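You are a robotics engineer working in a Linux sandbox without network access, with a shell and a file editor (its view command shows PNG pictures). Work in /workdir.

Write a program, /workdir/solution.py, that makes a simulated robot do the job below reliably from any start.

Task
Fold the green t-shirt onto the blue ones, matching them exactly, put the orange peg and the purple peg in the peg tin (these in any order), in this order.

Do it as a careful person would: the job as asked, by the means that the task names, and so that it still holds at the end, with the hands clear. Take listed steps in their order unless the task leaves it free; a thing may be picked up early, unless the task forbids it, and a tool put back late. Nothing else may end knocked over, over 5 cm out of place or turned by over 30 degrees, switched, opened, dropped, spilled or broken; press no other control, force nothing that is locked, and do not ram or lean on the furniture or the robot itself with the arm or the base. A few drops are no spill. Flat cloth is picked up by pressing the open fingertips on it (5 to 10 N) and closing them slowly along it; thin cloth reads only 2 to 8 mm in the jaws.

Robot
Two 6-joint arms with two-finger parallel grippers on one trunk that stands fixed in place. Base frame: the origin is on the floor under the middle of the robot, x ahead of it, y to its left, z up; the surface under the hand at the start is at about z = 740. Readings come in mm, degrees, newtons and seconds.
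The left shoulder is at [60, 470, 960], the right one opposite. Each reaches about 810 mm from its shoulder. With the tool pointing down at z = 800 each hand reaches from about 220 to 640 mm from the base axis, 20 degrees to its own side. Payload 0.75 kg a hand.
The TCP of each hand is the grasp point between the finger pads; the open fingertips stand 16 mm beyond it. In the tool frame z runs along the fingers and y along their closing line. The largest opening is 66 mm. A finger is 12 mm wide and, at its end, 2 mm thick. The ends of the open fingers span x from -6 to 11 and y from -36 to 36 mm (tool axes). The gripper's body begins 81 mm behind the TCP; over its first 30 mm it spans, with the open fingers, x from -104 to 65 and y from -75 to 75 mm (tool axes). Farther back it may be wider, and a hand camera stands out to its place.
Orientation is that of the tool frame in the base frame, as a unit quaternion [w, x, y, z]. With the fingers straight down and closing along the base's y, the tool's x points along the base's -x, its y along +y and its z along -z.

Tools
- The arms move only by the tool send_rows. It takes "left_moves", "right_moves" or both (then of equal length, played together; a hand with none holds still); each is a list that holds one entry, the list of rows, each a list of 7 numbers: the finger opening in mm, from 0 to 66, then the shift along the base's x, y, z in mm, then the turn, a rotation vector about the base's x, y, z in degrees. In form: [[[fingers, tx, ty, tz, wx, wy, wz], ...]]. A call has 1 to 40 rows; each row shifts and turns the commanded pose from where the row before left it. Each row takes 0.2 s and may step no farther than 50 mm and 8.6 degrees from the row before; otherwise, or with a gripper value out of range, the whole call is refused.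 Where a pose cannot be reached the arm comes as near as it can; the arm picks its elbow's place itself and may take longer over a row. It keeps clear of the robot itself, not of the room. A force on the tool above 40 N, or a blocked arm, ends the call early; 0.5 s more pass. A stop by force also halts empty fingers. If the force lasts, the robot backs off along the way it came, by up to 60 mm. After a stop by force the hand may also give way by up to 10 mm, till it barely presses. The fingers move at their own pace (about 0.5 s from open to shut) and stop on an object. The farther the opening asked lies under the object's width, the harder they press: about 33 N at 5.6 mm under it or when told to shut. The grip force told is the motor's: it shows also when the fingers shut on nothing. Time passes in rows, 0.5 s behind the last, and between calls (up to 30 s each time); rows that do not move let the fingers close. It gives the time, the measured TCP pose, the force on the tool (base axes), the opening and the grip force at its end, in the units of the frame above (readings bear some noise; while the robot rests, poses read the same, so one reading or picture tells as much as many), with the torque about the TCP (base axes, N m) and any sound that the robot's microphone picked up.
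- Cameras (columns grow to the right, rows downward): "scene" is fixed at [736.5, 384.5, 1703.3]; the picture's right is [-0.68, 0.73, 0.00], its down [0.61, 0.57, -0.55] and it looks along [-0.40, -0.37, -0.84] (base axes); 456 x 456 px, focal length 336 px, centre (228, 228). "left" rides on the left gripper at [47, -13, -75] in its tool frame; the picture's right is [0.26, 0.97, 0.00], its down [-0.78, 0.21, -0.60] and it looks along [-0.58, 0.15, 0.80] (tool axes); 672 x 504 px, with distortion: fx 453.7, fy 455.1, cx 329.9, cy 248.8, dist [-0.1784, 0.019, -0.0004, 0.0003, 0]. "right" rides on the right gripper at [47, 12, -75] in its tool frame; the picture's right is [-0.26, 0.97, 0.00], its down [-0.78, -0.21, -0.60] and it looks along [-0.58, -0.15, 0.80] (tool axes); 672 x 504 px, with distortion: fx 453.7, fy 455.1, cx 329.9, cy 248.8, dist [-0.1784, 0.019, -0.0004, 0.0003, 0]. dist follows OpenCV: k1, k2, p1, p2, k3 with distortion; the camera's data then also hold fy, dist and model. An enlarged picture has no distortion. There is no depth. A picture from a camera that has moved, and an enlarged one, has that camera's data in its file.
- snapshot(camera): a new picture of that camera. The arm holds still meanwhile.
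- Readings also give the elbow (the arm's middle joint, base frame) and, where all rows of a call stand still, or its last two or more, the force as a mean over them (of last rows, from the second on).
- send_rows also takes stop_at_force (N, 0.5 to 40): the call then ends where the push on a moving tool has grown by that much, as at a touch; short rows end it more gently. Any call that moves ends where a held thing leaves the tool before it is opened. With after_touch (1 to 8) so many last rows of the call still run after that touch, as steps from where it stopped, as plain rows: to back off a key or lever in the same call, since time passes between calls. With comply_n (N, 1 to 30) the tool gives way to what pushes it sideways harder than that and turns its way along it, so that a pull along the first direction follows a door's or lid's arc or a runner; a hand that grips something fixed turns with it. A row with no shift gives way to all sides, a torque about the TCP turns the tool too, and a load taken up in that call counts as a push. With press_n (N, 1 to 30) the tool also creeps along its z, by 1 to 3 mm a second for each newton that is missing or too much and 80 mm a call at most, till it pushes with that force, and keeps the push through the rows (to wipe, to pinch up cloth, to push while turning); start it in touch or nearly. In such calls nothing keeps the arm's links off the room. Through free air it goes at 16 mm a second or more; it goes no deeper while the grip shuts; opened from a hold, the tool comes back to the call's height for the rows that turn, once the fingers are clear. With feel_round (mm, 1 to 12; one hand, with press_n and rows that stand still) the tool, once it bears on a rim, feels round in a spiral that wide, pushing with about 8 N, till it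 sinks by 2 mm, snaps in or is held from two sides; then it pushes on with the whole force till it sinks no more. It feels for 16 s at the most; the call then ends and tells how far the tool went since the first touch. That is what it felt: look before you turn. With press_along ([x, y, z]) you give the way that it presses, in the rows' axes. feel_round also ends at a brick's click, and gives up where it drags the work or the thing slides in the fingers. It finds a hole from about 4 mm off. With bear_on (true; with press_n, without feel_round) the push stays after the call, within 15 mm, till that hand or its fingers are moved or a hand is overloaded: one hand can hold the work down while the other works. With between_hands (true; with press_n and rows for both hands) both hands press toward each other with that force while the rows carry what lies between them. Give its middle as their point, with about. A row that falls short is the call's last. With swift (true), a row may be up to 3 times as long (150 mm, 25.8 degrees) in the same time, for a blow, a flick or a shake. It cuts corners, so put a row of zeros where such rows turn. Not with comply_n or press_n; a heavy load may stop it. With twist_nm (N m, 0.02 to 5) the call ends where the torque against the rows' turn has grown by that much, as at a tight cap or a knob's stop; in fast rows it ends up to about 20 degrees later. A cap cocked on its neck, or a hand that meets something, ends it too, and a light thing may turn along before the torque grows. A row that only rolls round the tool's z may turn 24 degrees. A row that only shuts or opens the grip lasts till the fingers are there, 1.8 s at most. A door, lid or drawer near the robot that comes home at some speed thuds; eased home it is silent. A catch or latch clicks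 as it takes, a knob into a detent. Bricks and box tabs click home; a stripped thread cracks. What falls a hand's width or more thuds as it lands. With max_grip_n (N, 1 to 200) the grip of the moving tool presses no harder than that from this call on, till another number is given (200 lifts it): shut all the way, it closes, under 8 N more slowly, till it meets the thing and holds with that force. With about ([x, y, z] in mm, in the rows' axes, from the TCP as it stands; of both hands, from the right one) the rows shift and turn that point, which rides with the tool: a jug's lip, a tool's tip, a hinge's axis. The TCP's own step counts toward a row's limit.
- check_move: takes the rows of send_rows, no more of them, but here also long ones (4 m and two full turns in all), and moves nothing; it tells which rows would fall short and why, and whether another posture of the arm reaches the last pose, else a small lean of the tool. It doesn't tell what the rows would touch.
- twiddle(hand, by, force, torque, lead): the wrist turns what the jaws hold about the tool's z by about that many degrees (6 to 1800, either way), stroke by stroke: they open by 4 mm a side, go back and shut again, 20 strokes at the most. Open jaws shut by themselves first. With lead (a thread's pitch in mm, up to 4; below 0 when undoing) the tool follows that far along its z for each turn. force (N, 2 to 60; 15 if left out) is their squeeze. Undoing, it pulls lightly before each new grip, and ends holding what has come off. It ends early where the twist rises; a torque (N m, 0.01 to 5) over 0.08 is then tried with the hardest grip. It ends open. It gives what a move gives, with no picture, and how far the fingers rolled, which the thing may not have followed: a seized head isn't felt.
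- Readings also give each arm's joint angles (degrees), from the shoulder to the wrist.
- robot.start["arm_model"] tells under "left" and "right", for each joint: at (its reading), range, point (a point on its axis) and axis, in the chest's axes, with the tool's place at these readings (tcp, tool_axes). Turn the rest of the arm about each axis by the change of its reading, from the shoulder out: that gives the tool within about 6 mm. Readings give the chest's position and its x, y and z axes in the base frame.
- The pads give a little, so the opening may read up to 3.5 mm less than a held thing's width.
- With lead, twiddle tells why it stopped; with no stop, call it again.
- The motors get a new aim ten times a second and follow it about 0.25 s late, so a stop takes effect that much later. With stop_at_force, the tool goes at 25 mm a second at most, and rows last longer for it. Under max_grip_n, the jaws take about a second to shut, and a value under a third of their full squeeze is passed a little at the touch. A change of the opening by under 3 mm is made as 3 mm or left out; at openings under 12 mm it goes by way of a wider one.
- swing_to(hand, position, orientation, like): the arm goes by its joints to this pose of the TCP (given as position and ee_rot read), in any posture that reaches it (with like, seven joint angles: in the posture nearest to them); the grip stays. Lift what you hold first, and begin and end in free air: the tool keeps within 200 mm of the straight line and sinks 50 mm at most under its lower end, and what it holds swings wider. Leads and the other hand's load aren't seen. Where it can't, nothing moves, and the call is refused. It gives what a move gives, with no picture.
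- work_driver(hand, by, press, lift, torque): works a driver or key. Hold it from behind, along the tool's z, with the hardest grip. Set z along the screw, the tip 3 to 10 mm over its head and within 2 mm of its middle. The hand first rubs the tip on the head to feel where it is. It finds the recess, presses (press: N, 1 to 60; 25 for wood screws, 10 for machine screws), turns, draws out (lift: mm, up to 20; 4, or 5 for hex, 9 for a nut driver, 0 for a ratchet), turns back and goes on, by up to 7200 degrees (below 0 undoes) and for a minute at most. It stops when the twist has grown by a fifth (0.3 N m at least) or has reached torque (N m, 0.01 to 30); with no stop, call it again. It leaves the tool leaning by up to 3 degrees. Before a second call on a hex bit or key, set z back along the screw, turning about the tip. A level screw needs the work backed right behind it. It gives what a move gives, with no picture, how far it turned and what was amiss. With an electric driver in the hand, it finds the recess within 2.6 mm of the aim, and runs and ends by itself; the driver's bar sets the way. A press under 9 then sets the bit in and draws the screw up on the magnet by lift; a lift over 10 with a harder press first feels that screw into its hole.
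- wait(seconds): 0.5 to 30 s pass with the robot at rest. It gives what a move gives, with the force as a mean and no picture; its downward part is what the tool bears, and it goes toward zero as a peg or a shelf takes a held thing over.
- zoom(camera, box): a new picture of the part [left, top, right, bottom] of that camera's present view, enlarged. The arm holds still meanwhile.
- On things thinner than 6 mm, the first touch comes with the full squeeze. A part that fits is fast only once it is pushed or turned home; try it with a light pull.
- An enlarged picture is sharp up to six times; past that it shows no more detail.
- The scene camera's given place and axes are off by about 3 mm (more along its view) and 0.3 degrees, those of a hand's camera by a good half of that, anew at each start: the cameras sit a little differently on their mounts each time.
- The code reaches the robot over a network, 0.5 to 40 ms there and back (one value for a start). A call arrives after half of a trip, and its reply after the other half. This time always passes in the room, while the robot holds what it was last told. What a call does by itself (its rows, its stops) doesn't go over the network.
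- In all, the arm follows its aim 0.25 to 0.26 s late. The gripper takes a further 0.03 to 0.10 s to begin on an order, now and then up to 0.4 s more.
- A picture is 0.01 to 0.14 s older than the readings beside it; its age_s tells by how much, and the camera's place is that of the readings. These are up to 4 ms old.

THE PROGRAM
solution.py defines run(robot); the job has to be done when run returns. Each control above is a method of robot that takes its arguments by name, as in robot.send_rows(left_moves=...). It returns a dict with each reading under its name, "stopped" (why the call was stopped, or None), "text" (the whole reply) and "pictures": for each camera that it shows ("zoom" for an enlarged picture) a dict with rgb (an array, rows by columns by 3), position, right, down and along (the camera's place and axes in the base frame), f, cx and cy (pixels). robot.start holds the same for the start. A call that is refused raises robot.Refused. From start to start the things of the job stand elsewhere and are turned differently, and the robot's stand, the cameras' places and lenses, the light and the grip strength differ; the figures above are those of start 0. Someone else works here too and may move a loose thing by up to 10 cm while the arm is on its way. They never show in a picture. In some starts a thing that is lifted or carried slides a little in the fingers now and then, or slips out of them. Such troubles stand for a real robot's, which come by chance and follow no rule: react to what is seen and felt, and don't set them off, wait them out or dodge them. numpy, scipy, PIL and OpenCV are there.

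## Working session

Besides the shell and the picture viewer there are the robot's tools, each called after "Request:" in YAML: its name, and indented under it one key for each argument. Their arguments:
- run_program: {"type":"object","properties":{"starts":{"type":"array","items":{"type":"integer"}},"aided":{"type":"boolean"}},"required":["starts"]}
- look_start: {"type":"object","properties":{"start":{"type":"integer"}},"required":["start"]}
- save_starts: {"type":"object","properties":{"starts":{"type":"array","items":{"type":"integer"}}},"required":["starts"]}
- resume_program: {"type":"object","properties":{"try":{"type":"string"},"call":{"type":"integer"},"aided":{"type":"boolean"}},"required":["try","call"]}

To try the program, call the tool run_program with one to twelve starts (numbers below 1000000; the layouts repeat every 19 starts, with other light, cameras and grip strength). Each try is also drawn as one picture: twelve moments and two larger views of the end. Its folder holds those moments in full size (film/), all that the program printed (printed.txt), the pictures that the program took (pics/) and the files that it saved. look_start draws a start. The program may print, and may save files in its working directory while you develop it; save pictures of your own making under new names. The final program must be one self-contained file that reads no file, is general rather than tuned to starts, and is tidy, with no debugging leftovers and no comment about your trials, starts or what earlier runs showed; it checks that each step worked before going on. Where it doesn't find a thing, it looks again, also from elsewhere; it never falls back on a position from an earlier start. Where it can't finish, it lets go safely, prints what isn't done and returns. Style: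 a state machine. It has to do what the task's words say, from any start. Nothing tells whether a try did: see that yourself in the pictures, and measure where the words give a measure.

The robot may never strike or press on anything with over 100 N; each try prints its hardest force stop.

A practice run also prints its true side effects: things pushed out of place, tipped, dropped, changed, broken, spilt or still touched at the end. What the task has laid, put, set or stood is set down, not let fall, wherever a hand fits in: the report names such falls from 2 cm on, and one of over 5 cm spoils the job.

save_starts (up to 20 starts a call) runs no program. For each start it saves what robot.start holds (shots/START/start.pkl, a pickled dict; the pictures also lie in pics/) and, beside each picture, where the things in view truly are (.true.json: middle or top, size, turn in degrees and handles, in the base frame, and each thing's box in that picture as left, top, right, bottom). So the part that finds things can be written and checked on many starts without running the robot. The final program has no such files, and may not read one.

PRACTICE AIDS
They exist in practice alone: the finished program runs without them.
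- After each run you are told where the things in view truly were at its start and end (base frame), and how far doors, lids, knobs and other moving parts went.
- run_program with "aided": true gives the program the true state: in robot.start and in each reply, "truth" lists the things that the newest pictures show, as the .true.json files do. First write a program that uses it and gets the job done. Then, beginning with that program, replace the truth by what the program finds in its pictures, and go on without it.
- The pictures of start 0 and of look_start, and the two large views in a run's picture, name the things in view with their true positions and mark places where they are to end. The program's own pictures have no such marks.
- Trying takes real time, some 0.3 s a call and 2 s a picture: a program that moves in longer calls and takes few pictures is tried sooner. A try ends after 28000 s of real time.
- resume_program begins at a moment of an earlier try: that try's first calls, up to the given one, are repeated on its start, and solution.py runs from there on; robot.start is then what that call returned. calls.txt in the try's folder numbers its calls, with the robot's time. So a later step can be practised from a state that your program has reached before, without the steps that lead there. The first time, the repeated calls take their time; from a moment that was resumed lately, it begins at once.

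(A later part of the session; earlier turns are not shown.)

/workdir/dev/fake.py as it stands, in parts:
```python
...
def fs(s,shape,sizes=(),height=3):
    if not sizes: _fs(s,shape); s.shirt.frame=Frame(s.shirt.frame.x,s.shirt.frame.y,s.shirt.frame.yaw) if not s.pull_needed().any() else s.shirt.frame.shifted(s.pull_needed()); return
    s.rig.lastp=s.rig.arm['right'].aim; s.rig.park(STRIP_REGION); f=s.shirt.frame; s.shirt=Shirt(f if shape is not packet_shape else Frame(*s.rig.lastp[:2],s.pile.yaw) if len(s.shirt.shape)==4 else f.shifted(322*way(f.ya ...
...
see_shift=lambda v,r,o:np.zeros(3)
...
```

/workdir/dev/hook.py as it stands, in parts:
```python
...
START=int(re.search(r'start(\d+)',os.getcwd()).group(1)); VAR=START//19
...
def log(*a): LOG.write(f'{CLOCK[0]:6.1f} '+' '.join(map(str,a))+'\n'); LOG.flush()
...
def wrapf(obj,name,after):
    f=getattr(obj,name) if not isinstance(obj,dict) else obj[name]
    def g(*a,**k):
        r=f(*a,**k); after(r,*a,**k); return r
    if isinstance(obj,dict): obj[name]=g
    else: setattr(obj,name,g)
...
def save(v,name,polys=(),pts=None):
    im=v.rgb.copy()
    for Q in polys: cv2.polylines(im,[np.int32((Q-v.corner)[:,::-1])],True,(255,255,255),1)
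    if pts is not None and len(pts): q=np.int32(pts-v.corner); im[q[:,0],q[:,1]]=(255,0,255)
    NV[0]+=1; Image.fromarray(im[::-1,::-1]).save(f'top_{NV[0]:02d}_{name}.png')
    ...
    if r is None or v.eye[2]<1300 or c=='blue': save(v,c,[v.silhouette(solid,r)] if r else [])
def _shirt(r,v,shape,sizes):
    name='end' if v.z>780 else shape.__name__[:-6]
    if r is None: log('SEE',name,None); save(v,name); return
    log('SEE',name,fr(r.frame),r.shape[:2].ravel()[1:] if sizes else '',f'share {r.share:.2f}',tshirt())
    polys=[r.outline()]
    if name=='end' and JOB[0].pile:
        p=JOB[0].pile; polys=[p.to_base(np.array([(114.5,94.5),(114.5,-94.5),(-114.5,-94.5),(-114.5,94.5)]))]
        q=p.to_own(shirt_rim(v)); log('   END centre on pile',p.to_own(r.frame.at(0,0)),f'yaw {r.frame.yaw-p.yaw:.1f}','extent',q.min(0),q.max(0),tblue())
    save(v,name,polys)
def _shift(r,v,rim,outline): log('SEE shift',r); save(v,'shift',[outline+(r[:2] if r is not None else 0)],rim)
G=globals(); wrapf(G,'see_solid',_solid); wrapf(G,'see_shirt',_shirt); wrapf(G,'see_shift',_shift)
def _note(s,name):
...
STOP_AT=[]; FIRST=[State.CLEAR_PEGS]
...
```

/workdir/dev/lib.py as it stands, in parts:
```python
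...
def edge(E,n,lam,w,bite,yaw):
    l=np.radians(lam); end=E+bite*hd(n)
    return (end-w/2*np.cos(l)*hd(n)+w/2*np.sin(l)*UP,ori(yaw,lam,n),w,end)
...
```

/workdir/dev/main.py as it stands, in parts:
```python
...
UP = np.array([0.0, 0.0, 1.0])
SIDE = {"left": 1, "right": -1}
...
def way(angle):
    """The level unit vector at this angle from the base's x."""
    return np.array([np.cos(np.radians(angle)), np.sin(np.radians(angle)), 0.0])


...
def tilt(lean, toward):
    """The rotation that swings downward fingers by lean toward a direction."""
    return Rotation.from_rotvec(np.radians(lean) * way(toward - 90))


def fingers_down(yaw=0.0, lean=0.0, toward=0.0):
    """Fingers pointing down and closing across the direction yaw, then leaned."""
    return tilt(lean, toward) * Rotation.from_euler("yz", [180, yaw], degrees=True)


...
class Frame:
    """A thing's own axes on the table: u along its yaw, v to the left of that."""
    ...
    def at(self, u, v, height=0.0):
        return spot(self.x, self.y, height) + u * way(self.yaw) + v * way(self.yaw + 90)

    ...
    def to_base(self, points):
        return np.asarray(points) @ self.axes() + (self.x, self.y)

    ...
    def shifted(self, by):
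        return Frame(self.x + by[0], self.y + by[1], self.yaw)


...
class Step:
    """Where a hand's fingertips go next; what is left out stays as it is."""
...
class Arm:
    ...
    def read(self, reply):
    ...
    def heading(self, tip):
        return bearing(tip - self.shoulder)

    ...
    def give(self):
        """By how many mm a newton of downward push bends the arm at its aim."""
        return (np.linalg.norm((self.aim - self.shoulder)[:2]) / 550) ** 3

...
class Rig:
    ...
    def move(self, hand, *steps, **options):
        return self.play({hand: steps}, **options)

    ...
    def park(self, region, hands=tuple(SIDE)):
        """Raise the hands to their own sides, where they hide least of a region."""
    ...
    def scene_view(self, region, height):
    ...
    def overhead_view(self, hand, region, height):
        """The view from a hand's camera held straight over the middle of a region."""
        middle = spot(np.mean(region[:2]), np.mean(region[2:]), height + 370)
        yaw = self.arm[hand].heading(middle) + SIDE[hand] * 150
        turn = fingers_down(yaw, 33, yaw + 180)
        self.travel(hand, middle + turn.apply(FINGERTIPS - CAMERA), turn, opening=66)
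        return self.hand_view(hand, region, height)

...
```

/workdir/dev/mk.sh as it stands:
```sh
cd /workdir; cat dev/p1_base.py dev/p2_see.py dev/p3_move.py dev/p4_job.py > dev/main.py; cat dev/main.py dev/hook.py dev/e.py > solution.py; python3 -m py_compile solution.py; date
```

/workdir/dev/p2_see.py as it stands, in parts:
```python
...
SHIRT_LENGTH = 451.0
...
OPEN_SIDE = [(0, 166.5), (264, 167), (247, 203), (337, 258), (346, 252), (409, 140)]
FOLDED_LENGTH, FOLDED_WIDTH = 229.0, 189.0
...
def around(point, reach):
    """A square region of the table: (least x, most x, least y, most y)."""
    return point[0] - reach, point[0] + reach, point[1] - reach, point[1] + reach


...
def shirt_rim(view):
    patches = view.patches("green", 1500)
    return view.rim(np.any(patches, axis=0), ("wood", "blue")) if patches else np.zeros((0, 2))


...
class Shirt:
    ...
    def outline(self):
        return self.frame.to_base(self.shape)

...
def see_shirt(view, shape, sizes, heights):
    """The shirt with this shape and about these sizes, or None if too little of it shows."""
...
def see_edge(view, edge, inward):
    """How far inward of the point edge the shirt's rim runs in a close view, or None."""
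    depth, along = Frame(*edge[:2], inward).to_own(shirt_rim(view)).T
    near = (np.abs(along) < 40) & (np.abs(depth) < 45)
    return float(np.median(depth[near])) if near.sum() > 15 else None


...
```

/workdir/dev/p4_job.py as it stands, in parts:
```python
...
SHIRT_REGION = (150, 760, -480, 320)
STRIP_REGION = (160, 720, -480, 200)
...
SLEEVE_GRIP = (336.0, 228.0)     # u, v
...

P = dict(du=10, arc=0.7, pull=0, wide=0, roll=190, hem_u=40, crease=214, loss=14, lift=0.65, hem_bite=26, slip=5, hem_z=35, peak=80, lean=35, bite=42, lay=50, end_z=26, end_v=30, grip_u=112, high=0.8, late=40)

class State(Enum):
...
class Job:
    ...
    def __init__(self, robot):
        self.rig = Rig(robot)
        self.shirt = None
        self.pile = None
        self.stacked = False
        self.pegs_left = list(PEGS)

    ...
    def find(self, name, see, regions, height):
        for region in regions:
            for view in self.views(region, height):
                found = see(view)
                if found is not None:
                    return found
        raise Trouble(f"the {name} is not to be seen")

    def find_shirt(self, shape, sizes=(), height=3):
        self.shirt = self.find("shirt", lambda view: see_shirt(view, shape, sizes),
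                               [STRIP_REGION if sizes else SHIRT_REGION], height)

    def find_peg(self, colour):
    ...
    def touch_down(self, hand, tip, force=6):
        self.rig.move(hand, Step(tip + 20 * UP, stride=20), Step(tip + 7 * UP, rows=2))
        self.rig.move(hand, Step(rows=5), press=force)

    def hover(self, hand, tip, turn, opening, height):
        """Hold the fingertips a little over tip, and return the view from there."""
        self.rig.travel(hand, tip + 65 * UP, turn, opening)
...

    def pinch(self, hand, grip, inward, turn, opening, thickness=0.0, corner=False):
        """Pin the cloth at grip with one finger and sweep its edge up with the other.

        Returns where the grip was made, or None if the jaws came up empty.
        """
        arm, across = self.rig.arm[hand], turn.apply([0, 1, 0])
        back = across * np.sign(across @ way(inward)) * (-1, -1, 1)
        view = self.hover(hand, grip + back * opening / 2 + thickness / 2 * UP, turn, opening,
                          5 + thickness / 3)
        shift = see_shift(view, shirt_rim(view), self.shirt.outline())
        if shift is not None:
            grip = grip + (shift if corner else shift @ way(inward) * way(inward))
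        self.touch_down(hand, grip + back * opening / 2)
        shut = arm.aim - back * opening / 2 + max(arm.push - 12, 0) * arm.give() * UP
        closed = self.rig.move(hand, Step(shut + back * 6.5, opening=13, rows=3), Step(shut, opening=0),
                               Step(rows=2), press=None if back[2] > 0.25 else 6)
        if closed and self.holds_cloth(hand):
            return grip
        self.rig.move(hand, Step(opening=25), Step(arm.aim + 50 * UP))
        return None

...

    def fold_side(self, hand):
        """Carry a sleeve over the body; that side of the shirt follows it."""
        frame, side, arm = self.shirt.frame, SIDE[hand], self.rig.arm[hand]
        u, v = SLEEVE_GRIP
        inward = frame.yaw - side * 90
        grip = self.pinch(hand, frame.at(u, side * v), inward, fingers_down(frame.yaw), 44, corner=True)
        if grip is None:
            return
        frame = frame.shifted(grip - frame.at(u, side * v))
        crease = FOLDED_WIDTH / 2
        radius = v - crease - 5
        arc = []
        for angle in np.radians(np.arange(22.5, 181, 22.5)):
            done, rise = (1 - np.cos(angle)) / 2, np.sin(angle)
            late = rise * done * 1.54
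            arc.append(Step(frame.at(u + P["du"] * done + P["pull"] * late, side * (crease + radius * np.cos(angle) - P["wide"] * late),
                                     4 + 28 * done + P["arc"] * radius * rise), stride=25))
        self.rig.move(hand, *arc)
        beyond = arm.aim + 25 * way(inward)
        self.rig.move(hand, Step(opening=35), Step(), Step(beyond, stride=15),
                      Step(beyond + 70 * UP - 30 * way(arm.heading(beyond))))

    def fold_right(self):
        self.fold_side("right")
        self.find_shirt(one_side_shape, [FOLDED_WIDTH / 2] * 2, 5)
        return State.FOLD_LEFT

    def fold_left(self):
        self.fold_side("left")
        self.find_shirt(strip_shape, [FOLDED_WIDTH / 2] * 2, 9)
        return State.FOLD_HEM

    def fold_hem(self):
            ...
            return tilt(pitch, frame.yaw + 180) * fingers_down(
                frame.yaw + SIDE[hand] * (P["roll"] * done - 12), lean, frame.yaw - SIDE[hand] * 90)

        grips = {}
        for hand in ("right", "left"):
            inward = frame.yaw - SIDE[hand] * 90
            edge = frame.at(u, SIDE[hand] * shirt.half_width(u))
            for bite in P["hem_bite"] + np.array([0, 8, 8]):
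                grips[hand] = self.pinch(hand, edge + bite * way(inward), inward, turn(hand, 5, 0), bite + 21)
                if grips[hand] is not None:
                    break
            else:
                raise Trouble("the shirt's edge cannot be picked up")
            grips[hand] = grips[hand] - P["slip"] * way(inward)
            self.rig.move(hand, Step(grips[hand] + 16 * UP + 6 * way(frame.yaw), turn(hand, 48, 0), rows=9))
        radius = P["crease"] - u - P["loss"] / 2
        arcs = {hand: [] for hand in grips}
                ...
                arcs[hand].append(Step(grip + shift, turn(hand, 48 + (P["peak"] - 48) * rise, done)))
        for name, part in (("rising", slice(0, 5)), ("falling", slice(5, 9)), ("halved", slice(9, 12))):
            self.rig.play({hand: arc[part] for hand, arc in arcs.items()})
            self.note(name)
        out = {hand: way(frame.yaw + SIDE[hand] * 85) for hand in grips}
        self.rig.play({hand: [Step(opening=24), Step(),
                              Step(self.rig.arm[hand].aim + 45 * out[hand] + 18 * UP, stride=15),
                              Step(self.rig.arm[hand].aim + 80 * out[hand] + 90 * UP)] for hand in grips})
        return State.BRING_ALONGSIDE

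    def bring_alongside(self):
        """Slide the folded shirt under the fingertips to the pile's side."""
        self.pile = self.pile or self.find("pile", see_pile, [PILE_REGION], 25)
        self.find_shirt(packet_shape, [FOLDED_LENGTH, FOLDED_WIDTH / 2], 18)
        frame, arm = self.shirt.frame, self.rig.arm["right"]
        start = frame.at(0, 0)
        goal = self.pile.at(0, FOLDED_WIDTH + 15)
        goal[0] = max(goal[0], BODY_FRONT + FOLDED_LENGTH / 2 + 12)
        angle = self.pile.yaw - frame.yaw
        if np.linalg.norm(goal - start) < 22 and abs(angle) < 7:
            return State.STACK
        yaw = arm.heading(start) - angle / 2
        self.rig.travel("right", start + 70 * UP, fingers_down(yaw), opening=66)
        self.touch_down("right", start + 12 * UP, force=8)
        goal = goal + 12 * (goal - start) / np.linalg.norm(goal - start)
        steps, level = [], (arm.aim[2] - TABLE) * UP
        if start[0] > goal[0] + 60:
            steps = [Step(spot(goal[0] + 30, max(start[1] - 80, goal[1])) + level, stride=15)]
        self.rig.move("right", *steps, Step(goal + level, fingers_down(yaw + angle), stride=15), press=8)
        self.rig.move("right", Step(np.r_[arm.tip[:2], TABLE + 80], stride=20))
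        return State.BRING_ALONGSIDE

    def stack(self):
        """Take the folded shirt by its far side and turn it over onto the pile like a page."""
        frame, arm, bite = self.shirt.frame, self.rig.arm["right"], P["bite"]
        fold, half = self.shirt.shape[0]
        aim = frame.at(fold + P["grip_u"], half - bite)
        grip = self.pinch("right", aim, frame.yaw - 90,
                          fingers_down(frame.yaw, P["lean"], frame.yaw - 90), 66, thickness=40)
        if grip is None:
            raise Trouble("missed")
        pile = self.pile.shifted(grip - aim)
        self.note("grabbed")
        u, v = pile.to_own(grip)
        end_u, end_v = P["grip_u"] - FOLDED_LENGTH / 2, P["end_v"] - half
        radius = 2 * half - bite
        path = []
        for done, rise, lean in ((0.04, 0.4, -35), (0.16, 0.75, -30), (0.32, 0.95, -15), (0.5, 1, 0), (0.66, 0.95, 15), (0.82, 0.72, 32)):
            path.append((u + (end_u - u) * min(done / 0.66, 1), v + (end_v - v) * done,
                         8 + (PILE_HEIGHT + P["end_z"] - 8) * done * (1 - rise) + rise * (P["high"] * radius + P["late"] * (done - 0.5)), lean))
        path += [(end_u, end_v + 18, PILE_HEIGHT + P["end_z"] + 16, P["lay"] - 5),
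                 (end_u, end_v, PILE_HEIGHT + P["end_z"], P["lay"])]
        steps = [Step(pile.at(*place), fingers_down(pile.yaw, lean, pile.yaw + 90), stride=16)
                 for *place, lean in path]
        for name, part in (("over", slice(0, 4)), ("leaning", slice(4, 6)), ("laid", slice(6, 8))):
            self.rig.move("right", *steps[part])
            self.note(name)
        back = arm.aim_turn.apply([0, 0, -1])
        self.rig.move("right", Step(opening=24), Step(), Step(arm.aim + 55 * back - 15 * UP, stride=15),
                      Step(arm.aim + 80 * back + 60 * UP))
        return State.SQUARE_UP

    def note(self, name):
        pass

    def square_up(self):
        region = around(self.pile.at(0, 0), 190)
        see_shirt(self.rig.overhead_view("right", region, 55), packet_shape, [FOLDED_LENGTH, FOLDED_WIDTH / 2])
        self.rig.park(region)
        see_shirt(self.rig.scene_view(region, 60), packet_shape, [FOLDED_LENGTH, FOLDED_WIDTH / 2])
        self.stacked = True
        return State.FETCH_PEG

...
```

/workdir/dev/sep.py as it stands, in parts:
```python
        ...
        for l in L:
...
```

```bash
cd /workdir; python3 - <<'E'
p='/workdir/dev/p4_job.py'; s=open(p).read()
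def rep(a,b):
    global s
    assert s.count(a)==1,(s.count(a),a); s=s.replace(a,b)
rep('''    def find_shirt(self, shape, sizes=(), height=3):
        self.shirt = self.find("shirt", lambda view: see_shirt(view, shape, sizes),
                               [STRIP_REGION if sizes else SHIRT_REGION], height)
''','''    def find_shirt(self, shape, sizes=(), heights=(2, 4), region=SHIRT_REGION):
        self.shirt = self.find("shirt", lambda view: see_shirt(view, shape, sizes, heights),
                               [region], np.mean(heights))
''')
rep('''        shift = see_shift(view, shirt_rim(view), self.shirt.outline())
        if shift is not None:
            grip = grip + (shift if corner else shift @ way(inward) * way(inward))
        self.touch_down(hand, grip + back * opening / 2)
        shut = arm.aim - back * opening / 2 + max(arm.push - 12, 0) * arm.give() * UP
        closed = self.rig.move(hand, Step(shut + back * 6.5, opening=13, rows=3), Step(shut, opening=0),
                               Step(rows=2), press=None if back[2] > 0.25 else 6)
''','''        if bite is None:
            shift = see_shift(view, shirt_rim(view), self.shirt.outline())
        else:
            depth = see_edge(view, grip - bite * way(inward), inward)
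            shift = None if depth is None else depth * way(inward)
        if shift is not None:
            grip = grip + shift
        self.touch_down(hand, grip + back * opening / 2 - scoop * way(inward))
        under = arm.aim + scoop * way(inward) + max(arm.push - 12, 0) * arm.give() * UP
        shut = under - back * opening / 2
        closed = self.rig.move(hand, *[Step(under, stride=8)] * bool(scoop), Step(shut + back * 6.5, opening=13, rows=3),
                               Step(shut, opening=0), Step(rows=2), press=None if back[2] > 0.25 else 6)
''')
rep('opening, thickness=0.0, corner=False):','opening, bite=None, thickness=0.0, scoop=0.0):')
rep('''    def fold_side(self, hand):
        """Carry a sleeve over the body; that side of the shirt follows it."""
        frame, side, arm = self.shirt.frame, SIDE[hand], self.rig.arm[hand]
        u, v = SLEEVE_GRIP
        inward = frame.yaw - side * 90
        grip = self.pinch(hand, frame.at(u, side * v), inward, fingers_down(frame.yaw), 44, corner=True)
        if grip is None:
            return
        frame = frame.shifted(grip - frame.at(u, side * v))
        crease = FOLDED_WIDTH / 2
        radius = v - crease - 5
        arc = []
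        for angle in np.radians(np.arange(22.5, 181, 22.5)):
            done, rise = (1 - np.cos(angle)) / 2, np.sin(angle)
            late = rise * done * 1.54
            arc.append(Step(frame.at(u + P["du"] * done + P["pull"] * late, side * (crease + radius * np.cos(angle) - P["wide"] * late),
                                     4 + 28 * done + P["arc"] * radius * rise), stride=25))
        self.rig.move(hand, *arc)
        beyond = arm.aim + 25 * way(inward)
        self.rig.move(hand, Step(opening=35), Step(), Step(beyond, stride=15),
                      Step(beyond + 70 * UP - 30 * way(arm.heading(beyond))))

    def fold_right(self):
        self.fold_side("right")
        self.find_shirt(one_side_shape, [FOLDED_WIDTH / 2] * 2, 5)
        return State.FOLD_LEFT

    def fold_left(self):
        self.fold_side("left")
        self.find_shirt(strip_shape, [FOLDED_WIDTH / 2] * 2, 9)
        return State.FOLD_HEM
''','''    def roll_in(self, hand, grip, across, along, height):
        """Carry pinched cloth inward in a low arc, so that it rolls over, and smooth it down."""
        yaw, arm = self.shirt.frame.yaw, self.rig.arm[hand]
        inward = way(yaw - SIDE[hand] * 90)
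        arc = []
        for angle in np.radians(np.arange(22.5, 181, 22.5)):
            done = (1 - np.cos(angle)) / 2
            arc.append(Step(grip + (5 + (across - 5) * done) * inward + along * done ** P["k"] * way(yaw)
                            + (4 + (height - 4) * done + P["arc"] * across / 2 * np.sin(angle)) * UP, stride=25))
        self.rig.move(hand, *arc)
        beyond = arm.aim + 25 * inward
        self.rig.move(hand, Step(opening=35), Step(), Step(beyond, stride=15),
                      Step(beyond + 70 * UP - 30 * way(max(arm.heading(beyond), -90)) * (beyond[0] > 400)))

    def fold_side(self, hand):
        """Carry a sleeve over the body; that side of the shirt follows it."""
        frame, side = self.shirt.frame, SIDE[hand]
        inward = frame.yaw - side * 90
        if P["corner"]:
            u, v = max(40, 245 - frame.at(0, side * 140)[0]), OPEN_SIDE[0][1] - 32
            turn = tilt(10, frame.yaw + 180) * fingers_down(frame.yaw)
            grip = self.pinch(hand, frame.at(u, side * v), inward, turn, 46, bite=32)
            if grip is not None:
                self.roll_in(hand, grip, v - P["corner"][0], P["corner"][1], 20)
            self.note("corner")
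        u, v = SLEEVE_GRIP
        grip = self.pinch(hand, frame.at(u, side * v), inward, fingers_down(frame.yaw), 44)
        if grip is None:
            return
        self.roll_in(hand, grip, 2 * v - FOLDED_WIDTH - 5 + max(P["du"] - 20, 0) * 0.4, P["du"], 32)

    def fold_right(self):
        self.fold_side("right")
        self.find_shirt(one_side_shape, [FOLDED_WIDTH / 2] * 2, (3, 7), STRIP_REGION)
        return State.FOLD_LEFT

    def fold_left(self):
        self.fold_side("left")
        self.find_shirt(strip_shape, [FOLDED_WIDTH / 2] * 2, (5, 13), STRIP_REGION)
        return State.FOLD_HEM
''')
rep('turn(hand, 5, 0), bite + 21)','turn(hand, 5, 0), bite + 21, bite)')
rep('''        self.find_shirt(packet_shape, [FOLDED_LENGTH, FOLDED_WIDTH / 2], 18)
        frame, arm''','''        self.find_shirt(packet_shape, [FOLDED_WIDTH / 2], (6, 19), around(self.packet_place, 170))
        frame, arm''')
rep('''        return State.BRING_ALONGSIDE

    def bring''','''        self.packet_place = frame.at(SHIRT_LENGTH - FOLDED_LENGTH / 2, 0)
        return State.BRING_ALONGSIDE

    def bring''')
rep('''        goal = goal + 12 * (goal''','''        self.packet_place = goal
        goal = goal + 12 * (goal''')
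rep('''        frame, arm, bite = self.shirt.frame, self.rig.arm["right"], P["bite"]
        fold, half = self.shirt.shape[0]
        aim = frame.at(fold + P["grip_u"], half - bite)
        grip = self.pinch("right", aim, frame.yaw - 90,
                          fingers_down(frame.yaw, P["lean"], frame.yaw - 90), 66, thickness=40)''','''        frame, arm, bite = self.shirt.frame, self.rig.arm["right"], P["bite"] + P["scoop"]
        fold, half = self.shirt.shape[0]
        aim = frame.at(fold + P["grip_u"], half - bite)
        grip = self.pinch("right", aim, frame.yaw - 90, fingers_down(frame.yaw, P["lean"], frame.yaw - 90),
                          66, bite, thickness=40, scoop=P["scoop"])''')
rep('P["end_v"] - half','P["end_v"] + P["scoop"] * 0.6 - half')
rep('''        see_shirt(self.rig.overhead_view("right", region, 55), packet_shape, [FOLDED_LENGTH, FOLDED_WIDTH / 2])
        self.rig.park(region)
        see_shirt(self.rig.scene_view(region, 60), packet_shape, [FOLDED_LENGTH, FOLDED_WIDTH / 2])
''','''        see_shirt(self.rig.overhead_view("right", region, 55), packet_shape, [FOLDED_WIDTH / 2], (50, 60))
        self.rig.park(region)
        see_shirt(self.rig.scene_view(region, 55), packet_shape, [FOLDED_WIDTH / 2], (48, 61))
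''')
rep('du=10, arc=0.7, pull=0, wide=0, roll=190, hem_u=40, crease=214','du=10, k=1, arc=0.5, corner=None, scoop=0, roll=190, hem_u=40, crease=208')
rep('''        self.pile = None
''','''        self.pile = None
        self.packet_place = None
''')
rep('''        view = self.hover(hand, grip + back * opening / 2 + thickness / 2 * UP,''','''        view = self.hover(hand, grip + back * opening / 2 - scoop * way(inward) + thickness / 2 * UP,''')
open(p,'w').write(s)
p='/workdir/dev/hook.py'; s=open(p).read()
rep('def _shirt(r,v,shape,sizes):','def _shirt(r,v,shape,sizes,heights):')
rep("G=globals();","def _edge(r,v,edge,inward): log('SEE edge',r if r is None else round(r)); save(v,'shift',[Frame(*edge[:2],inward).to_base([(r or 0,-40),(r or 0,40)])],shirt_rim(v))\nG=globals(); wrapf(G,'see_edge',_edge);")
open(p,'w').write(s)
E
cat > dev/e.py <<'E'
def setup():
    STOP_AT.append('FETCH_PEG')
    V=[dict(du=25,k=2),dict(du=40,k=2),dict(du=55,k=2),dict(corner=(45,20)),dict(corner=(30,25)),dict(corner=(55,10))]
    L=[134,137,140,141,142,133,153,156,159,160,161,152]
    if START in L: P.update(V[L.index(START)%6],scoop=15*(L.index(START)//6))
E
sh dev/mk.sh; sed -n 1,36p dev/fake.py; python3 dev/fake.py 141 | tail -5; grep '!!' /tmp/x_start141/log.txt | head; tail -3 /tmp/x_start141/log.txt
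```

```text
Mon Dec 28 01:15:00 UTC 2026
"""offline kinematic dry run: python3 dev/fake.py LAYOUT  (ideal arm, pictures are the start's)"""
import sys,os,pickle,builtins,copy
k=int(sys.argv[1]); d=f'/tmp/x_start{k}'; os.makedirs(d,exist_ok=True); os.chdir(d); os.system('rm -f top_* mark_*')
exec(open('/workdir/solution.py').read())
class Fake:
    class Refused(Exception): pass
    def __init__(s):
        s.start=pickle.load(open(f'/workdir/shots/{k%19}/start.pkl','rb')); s.r=dict(s.start); s.k={h:Arm(h,s.start) for h in SIDE}; s.worst=0
    def send_rows(s,**kw):
        for h in SIDE:
            for r in kw.get(h+'_moves',[[]])[0]:
                assert np.linalg.norm(r[1:4])<=50 and np.linalg.norm(r[4:])<=8.6 and 0<=r[0]<=66,r
            if h+'_moves' in kw:
                a=JOB[0].rig.arm[h]; p,R,_=a.forward(a.aim_joints); q=Rotation.from_matrix(R).as_quat(); n=len(kw[h+'_moves'][0])
                s.r[h+'_position']=list(p); s.r[h+'_ee_rot']=[q[3],*q[:3]]; j=np.zeros(7); j[JOINTS]=a.aim_joints; s.r[h+'_joint angles']=list(j)
                s.r[h+'_width']=max(a.opening,15 if 'peg' in caller()+sys._getframe(3).f_code.co_name+sys._getframe(4).f_code.co_name+sys._getframe(5).f_code.co_name+sys._getframe(6).f_code.co_name else 3)
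        s.r['clock']+=.2*n+.5; return dict(s.r)
    def zoom(s,**kw): return dict(pictures=dict(zoom=s.start['pictures']['scene']))
    def snapshot(s,camera): return dict(pictures={camera:s.start['pictures']['scene']})
_row=Arm.row
def row(s,tip,turn,o):
    q0=s.aim_joints.copy(); r=_row(s,tip,turn,o); p,R,_=s.forward(s.aim_joints); e=np.linalg.norm(p+R@FINGERTIPS-tip); er=np.degrees((Rotation.from_matrix(R)*s.within_reach(tip,turn).inv()).magnitude())
    c=tip+Rotation.from_matrix(R).apply(HAND_CORNERS); hit=((c[:,0]<190)&(c[:,2]<848)).any() or c[:,2].min()<748
    if e>2 or er>3 or hit or np.abs(s.aim_joints-q0).max()>26: log('   !!',s.hand,tip,s.aim_joints,f'e={e:.0f} er={er:.0f} dq={np.abs(s.aim_joints-q0).max():.0f} hit={hit} low={c[:,2].min():.0f}')
    return r
Arm.row=row
Job.note=lambda s,n:None
_fs=Job.find_shirt
def fs(s,shape,sizes=(),height=3):
    if not sizes: _fs(s,shape); s.shirt.frame=Frame(s.shirt.frame.x,s.shirt.frame.y,s.shirt.frame.yaw) if not s.pull_needed().any() else s.shirt.frame.shifted(s.pull_needed()); return
    s.rig.lastp=s.rig.arm['right'].aim; s.rig.park(STRIP_REGION); f=s.shirt.frame; s.shirt=Shirt(f if shape is not packet_shape else Frame(*s.rig.lastp[:2],s.pile.yaw) if len(s.shirt.shape)==4 else f.shifted(322*way(f.yaw)),shape(*sizes),1)
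Job.find_shirt=fs
Job.room_for=lambda s,p:100
see_shift=lambda v,r,o:np.zeros(3)
if len(sys.argv)>2: FIRST[0]=State[sys.argv[2]]
run(Fake())
  File "<string>", line 822, in fold_right
TypeError: fs() takes from 2 to 4 positional arguments but 5 were given
```

```bash
cd /workdir; python3 - <<'E'
p='/workdir/dev/fake.py'; s=open(p).read()
s=s.replace("def fs(s,shape,sizes=(),height=3):","def fs(s,shape,sizes=(),heights=0,region=SHIRT_REGION):").replace("s.rig.park(STRIP_REGION)","s.rig.park(region)")
s=s.replace("Frame(*s.rig.lastp[:2],s.pile.yaw) if len(s.shirt.shape)==4 else f.shifted(322*way(f.yaw))","Frame(*s.packet_place[:2],s.pile.yaw)")
s=s.replace("see_shift=lambda","see_edge=lambda *a:0.\nsee_shift=lambda")
open(p,'w').write(s)
E
for k in 141 160 152; do python3 dev/fake.py $k | tail -5; grep '!!' /tmp/x_start$k/log.txt | head -5; tail -1 /tmp/x_start$k/log.txt; done; sed -n 1,26p /tmp/x_start160/log.txt | cut -c1-110
```

```text
 147.7 TROUBLE dev stop
 147.7 TROUBLE dev stop
 144.1 TROUBLE dev stop
   0.0 {'du': 10, 'k': 1, 'arc': 0.5, 'corner': (45, 20), 'scoop': 15, 'roll': 190, 'hem_u': 40, 'crease': 208
   0.0 STATE CLEAR_PEGS call 0
   3.3   park<find_shirt l tip=[293. 703. 940.] e=[ 0. -0. -0.] Fz=-0 w=66.0 
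   3.3   park<find_shirt r tip=[ 464. -323.  940.] e=[-0. -0. -0.] Fz=0 w=66.0 
   3.3 SEE open (177,-18,-0.1)  share 0.98 
   4.8   park<find_peg l tip=[364. 774. 940.] e=[-0. -0.  0.] Fz=-0 w=66.0 
   4.8 SEE orange scene (308,223,21.9) | true None None
   4.8 SEE purple scene (405,326,-80.3) | true None None
   4.8 STATE CENTRE_SHIRT call 5
   4.8 STATE FOLD_RIGHT call 5
   7.1   travel<hover r tip=[ 248. -159.  805.] e=[-0. -0. -0.] Fz=0 w=46.0 
   8.0   hover<pinch r tip=[ 248. -159.  780.] e=[-0. -0. -0.] Fz=0 w=46.0 
   9.1   touch_down<pinch r tip=[ 248. -159.  747.] e=[-0. -0.  0.] Fz=0 w=46.0 
  10.6   touch_down<pinch r tip=[ 248. -159.  747.] e=[-0. -0.  0.] Fz=0 w=46.0 press 
  12.3   pinch<fold_side r tip=[ 248. -136.  747.] e=[-0. -0.  0.] Fz=0 w=3 press 
  14.4   roll_in<fold_side r tip=[268. -47. 760.] e=[-0. -0. -0.] Fz=0 w=3 
  16.1   roll_in<fold_side r tip=[268. -22. 830.] e=[-0. -0. -0.] Fz=0 w=35.0 
  18.8   travel<hover r tip=[ 544. -252.  805.] e=[-0. -0. -0.] Fz=0 w=44.0 
  19.7   hover<pinch r tip=[ 544. -252.  780.] e=[-0. -0. -0.] Fz=0 w=44.0 
  20.8   touch_down<pinch r tip=[ 544. -252.  747.] e=[-0. -0.  0.] Fz=0 w=44.0 
  22.3   touch_down<pinch r tip=[ 544. -252.  747.] e=[-0. -0.  0.] Fz=0 w=44.0 press 
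  24.0   pinch<fold_side r tip=[ 544. -230.  747.] e=[-0. -0.  0.] Fz=0 w=3 press 
  27.9   roll_in<fold_side r tip=[554.  32. 772.] e=[-0. -0.  0.] Fz=0 w=3 
  29.8   roll_in<fold_side r tip=[534.  35. 842.] e=[-0. -0. -0.] Fz=0 w=35.0 
  32.7   park<fs r tip=[ 464. -323.  940.] e=[-0. -0. -0.] Fz=0 w=35.0 
  32.7 STATE FOLD_LEFT call 22
```

Request:
run_program:
  starts: [134,137,140,141,142,133,153,156,159,160,161,152]
  aided: true

```text
start 134: the program ran to its end; ended at 130 s after 75 calls; force stops 0; side effects: none; picture: runs/026_start134/film.png
truly, at the start (base frame, mm): green t-shirt middle [424.0, -20.0, 742.0], its own corners (two of the hem, then the upper outer ends) [[193.0, -187.0, 742.0], [193.0, 146.0, 742.0], [539.0, 232.0, 743.0], [538.0, -272.0, 743.0]], the middle of its top edge [627.0, -20.0, 742.0], 100% lying open; orange peg middle [333.0, 308.0, 748.0], turned -90.0 degrees; wash tin top [569.0, -369.0, 744.0], turned -101.0 degrees; purple peg middle [605.0, 288.0, 748.0], turned -101.0 degrees; folded blue t-shirt middle [307.0, -436.0, 771.0], turned -89.0 degrees; folded blue t-shirt middle [305.0, -433.0, 750.0], turned -91.0 degrees; peg tin middle [569.0, -369.0, 762.0], turned -101.0 degrees
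truly, at the end (base frame, mm): green t-shirt middle [303.0, -390.0, 791.0], its own corners (two of the hem, then the upper outer ends) [[401.0, -353.0, 775.0], [396.0, -475.0, 788.0], [343.0, -335.0, 774.0], [339.0, -402.0, 790.0]], the middle of its top edge [406.0, -367.0, 799.0], 24% lying open; orange peg middle [333.0, 308.0, 748.0], turned -90.0 degrees; wash tin top [572.0, -369.0, 744.0], turned -103.0 degrees; purple peg middle [605.0, 288.0, 748.0], turned -101.0 degrees; folded blue t-shirt middle [309.0, -454.0, 771.0], turned -93.0 degrees; folded blue t-shirt middle [306.0, -437.0, 750.0], turned -92.0 degrees; peg tin middle [572.0, -369.0, 762.0], turned -103.0 degrees

start 137: the program ran to its end; ended at 53 s after 32 calls; force stops 0; side effects: wash tee is still touched; picture: runs/026_start137/film.png
truly, at the start (base frame, mm): green t-shirt middle [463.0, -70.0, 742.0], its own corners (two of the hem, then the upper outer ends) [[231.0, -237.0, 742.0], [232.0, 96.0, 742.0], [578.0, 182.0, 743.0], [578.0, -323.0, 743.0]], the middle of its top edge [666.0, -70.0, 742.0], 100% lying open; orange peg middle [350.0, 393.0, 748.0], turned -53.0 degrees; wash tin top [620.0, -400.0, 744.0], turned -95.0 degrees; purple peg middle [288.0, 246.0, 748.0], turned 154.0 degrees; folded blue t-shirt middle [359.0, -481.0, 771.0], turned -87.0 degrees; folded blue t-shirt middle [358.0, -477.0, 750.0], turned -90.0 degrees; peg tin middle [620.0, -400.0, 762.0], turned -95.0 degrees
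truly, at the end (base frame, mm): green t-shirt middle [465.0, -2.0, 751.0], its own corners (two of the hem, then the upper outer ends) [[250.0, -48.0, 757.0], [254.0, 24.0, 762.0], [608.0, -36.0, 772.0], [585.0, 60.0, 761.0]], the middle of its top edge [652.0, 1.0, 742.0], 38% lying open; orange peg middle [350.0, 393.0, 748.0], turned -53.0 degrees; wash tin top [620.0, -400.0, 744.0], turned -95.0 degrees; purple peg middle [288.0, 246.0, 748.0], turned 154.0 degrees; folded blue t-shirt middle [359.0, -481.0, 771.0], turned -87.0 degrees; folded blue t-shirt middle [358.0, -477.0, 750.0], turned -90.0 degrees; peg tin middle [620.0, -400.0, 762.0], turned -95.0 degrees

start 140: the program ran to its end; ended at 37 s after 22 calls; force stops 0; side effects: wash tee is still touched; picture: runs/026_start140/film.png
truly, at the start (base frame, mm): green t-shirt middle [435.0, -7.0, 742.0], its own corners (two of the hem, then the upper outer ends) [[203.0, -172.0, 742.0], [205.0, 161.0, 742.0], [551.0, 244.0, 743.0], [549.0, -260.0, 743.0]], the middle of its top edge [638.0, -8.0, 742.0], 100% lying open; orange peg middle [250.0, 306.0, 748.0], turned -179.0 degrees; wash tin top [619.0, -385.0, 744.0], turned -119.0 degrees; purple peg middle [396.0, 241.0, 748.0], turned -29.0 degrees; folded blue t-shirt middle [299.0, -388.0, 771.0], turned -86.0 degrees; folded blue t-shirt middle [300.0, -382.0, 750.0], turned -89.0 degrees; peg tin middle [619.0, -385.0, 762.0], turned -119.0 degrees
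truly, at the end (base frame, mm): green t-shirt middle [477.0, -13.0, 753.0], its own corners (two of the hem, then the upper outer ends) [[275.0, -6.0, 764.0], [270.0, 50.0, 755.0], [613.0, -57.0, 808.0], [616.0, 47.0, 757.0]], the middle of its top edge [656.0, -24.0, 742.0], 37% lying open; orange peg middle [250.0, 306.0, 748.0], turned -179.0 degrees; wash tin top [619.0, -385.0, 744.0], turned -119.0 degrees; purple peg middle [396.0, 241.0, 748.0], turned -29.0 degrees; peg tin middle [619.0, -385.0, 762.0], turned -119.0 degrees; folded blue t-shirt middle [299.0, -388.0, 771.0], turned -86.0 degrees; folded blue t-shirt middle [300.0, -382.0, 750.0], turned -89.0 degrees

start 141: the program ran to its end; ended at 173 s after 102 calls; force stops 0; side effects: none; picture: runs/026_start141/film.png
truly, at the start (base frame, mm): green t-shirt middle [413.0, -20.0, 742.0], its own corners (two of the hem, then the upper outer ends) [[181.0, -187.0, 742.0], [182.0, 146.0, 742.0], [528.0, 232.0, 743.0], [528.0, -273.0, 743.0]], the middle of its top edge [616.0, -20.0, 742.0], 100% lying open; orange peg middle [311.0, 220.0, 748.0], turned 22.0 degrees; wash tin top [560.0, -358.0, 744.0], turned -89.0 degrees; purple peg middle [409.0, 325.0, 748.0], turned -80.0 degrees
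truly, at the end (base frame, mm): green t-shirt middle [300.0, -441.0, 795.0], its own corners (two of the hem, then the upper outer ends) [[384.0, -385.0, 796.0], [351.0, -489.0, 798.0], [333.0, -368.0, 804.0], [312.0, -465.0, 791.0]], the middle of its top edge [416.0, -447.0, 783.0], 27% lying open; orange peg middle [311.0, 220.0, 748.0], turned 22.0 degrees; wash tin top [560.0, -358.0, 744.0], turned -89.0 degrees; purple peg middle [409.0, 325.0, 748.0], turned -80.0 degrees; folded blue t-shirt middle [304.0, -436.0, 771.0], turned -93.0 degrees; folded blue t-shirt middle [303.0, -436.0, 750.0], turned -96.0 degrees; peg tin middle [560.0, -358.0, 762.0], turned -89.0 degrees

start 142: the program ran to its end; ended at 102 s after 70 calls; force stops 0; side effects: wash tee is still touched; picture: runs/026_start142/film.png
truly, at the start (base frame, mm): green t-shirt middle [440.0, -43.0, 742.0], its own corners (two of the hem, then the upper outer ends) [[214.0, -217.0, 742.0], [203.0, 116.0, 742.0], [547.0, 213.0, 743.0], [562.0, -291.0, 742.0]], the middle of its top edge [643.0, -36.0, 742.0], 100% lying open; orange peg middle [298.0, 201.0, 748.0], turned 174.0 degrees; wash tin top [655.0, -368.0, 744.0], turned -78.0 degrees; purple peg middle [581.0, 346.0, 748.0], turned 45.0 degrees
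truly, at the end (base frame, mm): green t-shirt middle [507.0, -47.0, 774.0], its own corners (two of the hem, then the upper outer ends) [[571.0, -107.0, 832.0], [562.0, -31.0, 821.0], [526.0, -64.0, 762.0], [528.0, -239.0, 742.0]], the middle of its top edge [634.0, 3.0, 742.0], 40% lying open; orange peg middle [298.0, 201.0, 748.0], turned 174.0 degrees; wash tin top [655.0, -368.0, 744.0], turned -78.0 degrees; purple peg middle [581.0, 346.0, 748.0], turned 45.0 degrees; peg tin middle [655.0, -368.0, 762.0], turned -78.0 degrees; folded blue t-shirt middle [343.0, -493.0, 771.0], turned -91.0 degrees; folded blue t-shirt middle [341.0, -492.0, 750.0], turned -94.0 degrees

start 133: the program ran to its end; ended at 101 s after 68 calls; force stops 0; side effects: wash tee is still touched; picture: runs/026_start133/film.png
truly, at the start (base frame, mm): green t-shirt middle [413.0, -20.0, 742.0], its own corners (two of the hem, then the upper outer ends) [[182.0, -187.0, 742.0], [182.0, 146.0, 742.0], [528.0, 232.0, 743.0], [528.0, -272.0, 743.0]], the middle of its top edge [616.0, -20.0, 742.0], 100% lying open; orange peg middle [314.0, 396.0, 748.0], turned 149.0 degrees; wash tin top [575.0, -424.0, 744.0], turned -77.0 degrees; purple peg middle [386.0, 224.0, 748.0], turned -138.0 degrees; folded blue t-shirt middle [295.0, -439.0, 771.0], turned -93.0 degrees; folded blue t-shirt middle [293.0, -439.0, 750.0], turned -96.0 degrees; peg tin middle [575.0, -424.0, 762.0], turned -77.0 degrees
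truly, at the end (base frame, mm): green t-shirt middle [457.0, -37.0, 773.0], its own corners (two of the hem, then the upper outer ends) [[390.0, -74.0, 888.0], [364.0, -24.0, 854.0], [523.0, -67.0, 753.0], [534.0, -245.0, 741.0]], the middle of its top edge [628.0, 2.0, 742.0], 51% lying open; orange peg middle [314.0, 396.0, 748.0], turned 149.0 degrees; wash tin top [575.0, -424.0, 744.0], turned -77.0 degrees; purple peg middle [386.0, 224.0, 748.0], turned -138.0 degrees; folded blue t-shirt middle [295.0, -439.0, 771.0], turned -93.0 degrees; folded blue t-shirt middle [293.0, -439.0, 750.0], turned -96.0 degrees; peg tin middle [575.0, -424.0, 762.0], turned -77.0 degrees

start 153: the program ran to its end; ended at 146 s after 85 calls; force stops 0; side effects: none; picture: runs/026_start153/film.png
truly, at the start (base frame, mm): green t-shirt middle [424.0, -20.0, 742.0], its own corners (two of the hem, then the upper outer ends) [[193.0, -187.0, 742.0], [193.0, 146.0, 742.0], [539.0, 232.0, 743.0], [538.0, -272.0, 743.0]], the middle of its top edge [627.0, -20.0, 742.0], 100% lying open; orange peg middle [334.0, 308.0, 748.0], turned -90.0 degrees; wash tin top [569.0, -369.0, 744.0], turned -101.0 degrees; purple peg middle [605.0, 288.0, 748.0], turned -101.0 degrees; folded blue t-shirt middle [307.0, -436.0, 771.0], turned -89.0 degrees; folded blue t-shirt middle [305.0, -433.0, 750.0], turned -91.0 degrees; peg tin middle [569.0, -369.0, 762.0], turned -101.0 degrees
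truly, at the end (base frame, mm): green t-shirt middle [306.0, -406.0, 792.0], its own corners (two of the hem, then the upper outer ends) [[398.0, -357.0, 776.0], [388.0, -476.0, 787.0], [354.0, -345.0, 781.0], [342.0, -425.0, 791.0]], the middle of its top edge [412.0, -390.0, 796.0], 24% lying open; orange peg middle [334.0, 308.0, 748.0], turned -90.0 degrees; wash tin top [569.0, -369.0, 744.0], turned -101.0 degrees; purple peg middle [605.0, 288.0, 748.0], turned -101.0 degrees; folded blue t-shirt middle [308.0, -463.0, 771.0], turned -94.0 degrees; folded blue t-shirt middle [306.0, -441.0, 750.0], turned -93.0 degrees; peg tin middle [569.0, -369.0, 762.0], turned -101.0 degrees

start 156: the program ran to its end; ended at 51 s after 32 calls; force stops 0; side effects: wash tee is still touched; picture: runs/026_start156/film.png
truly, at the start (base frame, mm): green t-shirt middle [463.0, -70.0, 742.0], its own corners (two of the hem, then the upper outer ends) [[231.0, -237.0, 742.0], [232.0, 96.0, 742.0], [578.0, 182.0, 743.0], [578.0, -323.0, 743.0]], the middle of its top edge [666.0, -70.0, 742.0], 100% lying open; orange peg middle [350.0, 393.0, 748.0], turned -53.0 degrees; wash tin top [620.0, -400.0, 744.0], turned -95.0 degrees; purple peg middle [288.0, 246.0, 748.0], turned 154.0 degrees; folded blue t-shirt middle [359.0, -481.0, 771.0], turned -87.0 degrees; folded blue t-shirt middle [358.0, -477.0, 750.0], turned -90.0 degrees
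truly, at the end (base frame, mm): green t-shirt middle [475.0, -10.0, 752.0], its own corners (two of the hem, then the upper outer ends) [[258.0, -48.0, 757.0], [269.0, 17.0, 764.0], [620.0, -47.0, 792.0], [588.0, 30.0, 754.0]], the middle of its top edge [661.0, -7.0, 742.0], 38% lying open; orange peg middle [350.0, 393.0, 748.0], turned -53.0 degrees; wash tin top [620.0, -400.0, 744.0], turned -95.0 degrees; purple peg middle [288.0, 246.0, 748.0], turned 154.0 degrees; folded blue t-shirt middle [359.0, -481.0, 771.0], turned -87.0 degrees; peg tin middle [620.0, -400.0, 762.0], turned -95.0 degrees; folded blue t-shirt middle [358.0, -477.0, 750.0], turned -90.0 degrees

start 159: the program ran to its end; ended at 39 s after 22 calls; force stops 0; side effects: wash tee is still touched; picture: runs/026_start159/film.png
truly, at the start (base frame, mm): green t-shirt middle [435.0, -7.0, 742.0], its own corners (two of the hem, then the upper outer ends) [[203.0, -172.0, 742.0], [205.0, 161.0, 742.0], [551.0, 244.0, 743.0], [549.0, -260.0, 743.0]], the middle of its top edge [638.0, -8.0, 742.0], 100% lying open; orange peg middle [250.0, 306.0, 748.0], turned -179.0 degrees; wash tin top [619.0, -385.0, 744.0], turned -119.0 degrees; purple peg middle [396.0, 241.0, 748.0], turned -29.0 degrees; folded blue t-shirt middle [299.0, -388.0, 771.0], turned -86.0 degrees; folded blue t-shirt middle [300.0, -382.0, 750.0], turned -89.0 degrees
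truly, at the end (base frame, mm): green t-shirt middle [458.0, -7.0, 752.0], its own corners (two of the hem, then the upper outer ends) [[246.0, -29.0, 761.0], [255.0, 28.0, 765.0], [611.0, -58.0, 789.0], [583.0, 47.0, 761.0]], the middle of its top edge [641.0, -9.0, 742.0], 37% lying open; orange peg middle [250.0, 306.0, 748.0], turned -179.0 degrees; wash tin top [619.0, -385.0, 744.0], turned -119.0 degrees; purple peg middle [396.0, 241.0, 748.0], turned -29.0 degrees; peg tin middle [619.0, -385.0, 762.0], turned -119.0 degrees; folded blue t-shirt middle [299.0, -388.0, 771.0], turned -86.0 degrees; folded blue t-shirt middle [300.0, -382.0, 750.0], turned -89.0 degrees

start 160: the program ran to its end; ended at 173 s after 103 calls; force stops 0; side effects: none; picture: runs/026_start160/film.png
truly, at the start (base frame, mm): green t-shirt middle [413.0, -20.0, 742.0], its own corners (two of the hem, then the upper outer ends) [[182.0, -187.0, 742.0], [182.0, 146.0, 742.0], [528.0, 232.0, 743.0], [528.0, -272.0, 743.0]], the middle of its top edge [616.0, -20.0, 742.0], 100% lying open; orange peg middle [311.0, 220.0, 748.0], turned 22.0 degrees; wash tin top [560.0, -358.0, 744.0], turned -89.0 degrees; purple peg middle [409.0, 325.0, 748.0], turned -80.0 degrees; folded blue t-shirt middle [304.0, -436.0, 771.0], turned -93.0 degrees; folded blue t-shirt middle [303.0, -436.0, 750.0], turned -96.0 degrees; peg tin middle [560.0, -358.0, 762.0], turned -89.0 degrees
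truly, at the end (base frame, mm): green t-shirt middle [297.0, -447.0, 794.0], its own corners (two of the hem, then the upper outer ends) [[384.0, -385.0, 796.0], [365.0, -509.0, 791.0], [323.0, -403.0, 786.0], [299.0, -488.0, 797.0]], the middle of its top edge [413.0, -449.0, 783.0], 30% lying open; orange peg middle [311.0, 220.0, 748.0], turned 22.0 degrees; wash tin top [560.0, -358.0, 744.0], turned -89.0 degrees; purple peg middle [409.0, 325.0, 748.0], turned -80.0 degrees; folded blue t-shirt middle [304.0, -436.0, 771.0], turned -93.0 degrees; folded blue t-shirt middle [303.0, -436.0, 750.0], turned -96.0 degrees; peg tin middle [560.0, -358.0, 762.0], turned -89.0 degrees

start 161: the program ran to its end; ended at 173 s after 102 calls; force stops 0; side effects: none; picture: runs/026_start161/film.png
truly, at the start (base frame, mm): green t-shirt middle [440.0, -43.0, 742.0], its own corners (two of the hem, then the upper outer ends) [[214.0, -217.0, 742.0], [203.0, 116.0, 742.0], [547.0, 213.0, 743.0], [562.0, -291.0, 742.0]], the middle of its top edge [643.0, -36.0, 742.0], 100% lying open; orange peg middle [298.0, 201.0, 748.0], turned 174.0 degrees; wash tin top [655.0, -367.0, 744.0], turned -78.0 degrees; purple peg middle [581.0, 346.0, 748.0], turned 45.0 degrees; folded blue t-shirt middle [343.0, -493.0, 771.0], turned -91.0 degrees; folded blue t-shirt middle [341.0, -492.0, 750.0], turned -94.0 degrees
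truly, at the end (base frame, mm): green t-shirt middle [346.0, -495.0, 797.0], its own corners (two of the hem, then the upper outer ends) [[419.0, -452.0, 800.0], [414.0, -553.0, 793.0], [357.0, -424.0, 797.0], [356.0, -548.0, 794.0]], the middle of its top edge [457.0, -494.0, 781.0], 27% lying open; orange peg middle [298.0, 201.0, 748.0], turned 174.0 degrees; wash tin top [655.0, -367.0, 744.0], turned -78.0 degrees; purple peg middle [581.0, 346.0, 748.0], turned 45.0 degrees; folded blue t-shirt middle [343.0, -493.0, 771.0], turned -91.0 degrees; folded blue t-shirt middle [341.0, -492.0, 750.0], turned -94.0 degrees; peg tin middle [655.0, -367.0, 762.0], turned -78.0 degrees

start 152: the program ran to its end; ended at 196 s after 132 calls; force stops 0; side effects: none; picture: runs/026_start152/film.png
truly, at the start (base frame, mm): green t-shirt middle [413.0, -20.0, 742.0], its own corners (two of the hem, then the upper outer ends) [[182.0, -187.0, 742.0], [182.0, 146.0, 742.0], [528.0, 232.0, 743.0], [528.0, -272.0, 743.0]], the middle of its top edge [616.0, -20.0, 742.0], 100% lying open; orange peg middle [314.0, 396.0, 748.0], turned 149.0 degrees; wash tin top [575.0, -424.0, 744.0], turned -77.0 degrees; purple peg middle [386.0, 224.0, 748.0], turned -138.0 degrees; folded blue t-shirt middle [295.0, -439.0, 771.0], turned -93.0 degrees; folded blue t-shirt middle [293.0, -439.0, 750.0], turned -96.0 degrees; peg tin middle [575.0, -424.0, 762.0], turned -77.0 degrees
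truly, at the end (base frame, mm): green t-shirt middle [297.0, -231.0, 753.0], its own corners (two of the hem, then the upper outer ends) [[374.0, -304.0, 759.0], [372.0, -209.0, 745.0], [377.0, -28.0, 742.0], [289.0, -343.0, 743.0]], the middle of its top edge [397.0, -273.0, 742.0], 39% lying open; orange peg middle [314.0, 396.0, 748.0], turned 149.0 degrees; wash tin top [575.0, -424.0, 744.0], turned -77.0 degrees; purple peg middle [386.0, 224.0, 748.0], turned -138.0 degrees; folded blue t-shirt middle [293.0, -439.0, 750.0], turned -96.0 degrees; folded blue t-shirt middle [295.0, -439.0, 771.0], turned -93.0 degrees; peg tin middle [575.0, -424.0, 762.0], turned -77.0 degrees
```

```bash
cd /workdir; python3 dev/sep.py 026 du corner scoop; for d in runs/026_*; do echo $d $(grep -E "STOP|TROUBLE|Trace|Error" $d/log.txt | cut -c1-220); done; python3 dev/seq.py 026 133,141,142,152,160,161 190x9 corner one_side corner:1 strip packet grabbed over laid end
```

```text
133 [10, (55, 10), 0] strip sep 69 dx -411,-401 dy -45,23 top 774
134 [25, None, 0] strip sep 114 dx -413,-412 dy -52,62 top 770 | packet sep 108 dx -9,8 dy -27,80 top 800 | end sep 122 dx -5,-10 dy 14,-108 top 850
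137 [40, None, 0] 
140 [55, None, 0] 
141 [10, (45, 20), 0] strip sep 13 dx -391,-378 dy 3,6 top 777 | packet sep 94 dx -46,-63 dy -57,35 top 789 | end sep 109 dx -32,-65 dy 62,-42 top 825
142 [10, (30, 25), 0] strip sep 9 dx -379,-385 dy 3,-4 top 775
152 [10, (55, 10), 15] strip sep 73 dx -403,-412 dy -24,48 top 775 | packet sep 126 dx -32,-44 dy -52,73 top 789
153 [25, None, 15] strip sep 108 dx -414,-407 dy -45,63 top 771 | packet sep 97 dx -24,-9 dy -20,76 top 795 | end sep 119 dx -14,-24 dy 33,-86 top 823
156 [40, None, 15] 
159 [55, None, 15] 
160 [10, (45, 20), 15] strip sep 26 dx -395,-393 dy -8,18 top 777 | packet sep 114 dx -42,-46 dy -63,51 top 780 | end sep 125 dx -29,-48 dy 64,-60 top 825
161 [10, (30, 25), 15] strip sep 29 dx -382,-387 dy 6,-23 top 776 | packet sep 85 dx -45,-49 dy -54,31 top 792 | end sep 101 dx -38,-43 dy 42,-59 top 825
runs/026_start133 100.6 TROUBLE the left hand cannot reach [537. -16. 844.]
runs/026_start134 130.2 TROUBLE dev stop
runs/026_start137 53.0 TROUBLE the left hand cannot reach [596. -74. 772.]
runs/026_start140 36.6 TROUBLE the left hand cannot reach [597. -73. 772.]
runs/026_start141 172.6 TROUBLE dev stop
runs/026_start142 101.9 TROUBLE the left hand cannot reach [550. -11. 831.]
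runs/026_start152 195.6 TROUBLE missed
runs/026_start153 146.0 TROUBLE dev stop
runs/026_start156 51.4 TROUBLE the left hand cannot reach [602. -66. 772.]
runs/026_start159 39.1 TROUBLE the left hand cannot reach [598. -71. 772.]
runs/026_start160 172.9 TROUBLE dev stop
runs/026_start161 173.1 TROUBLE dev stop
```

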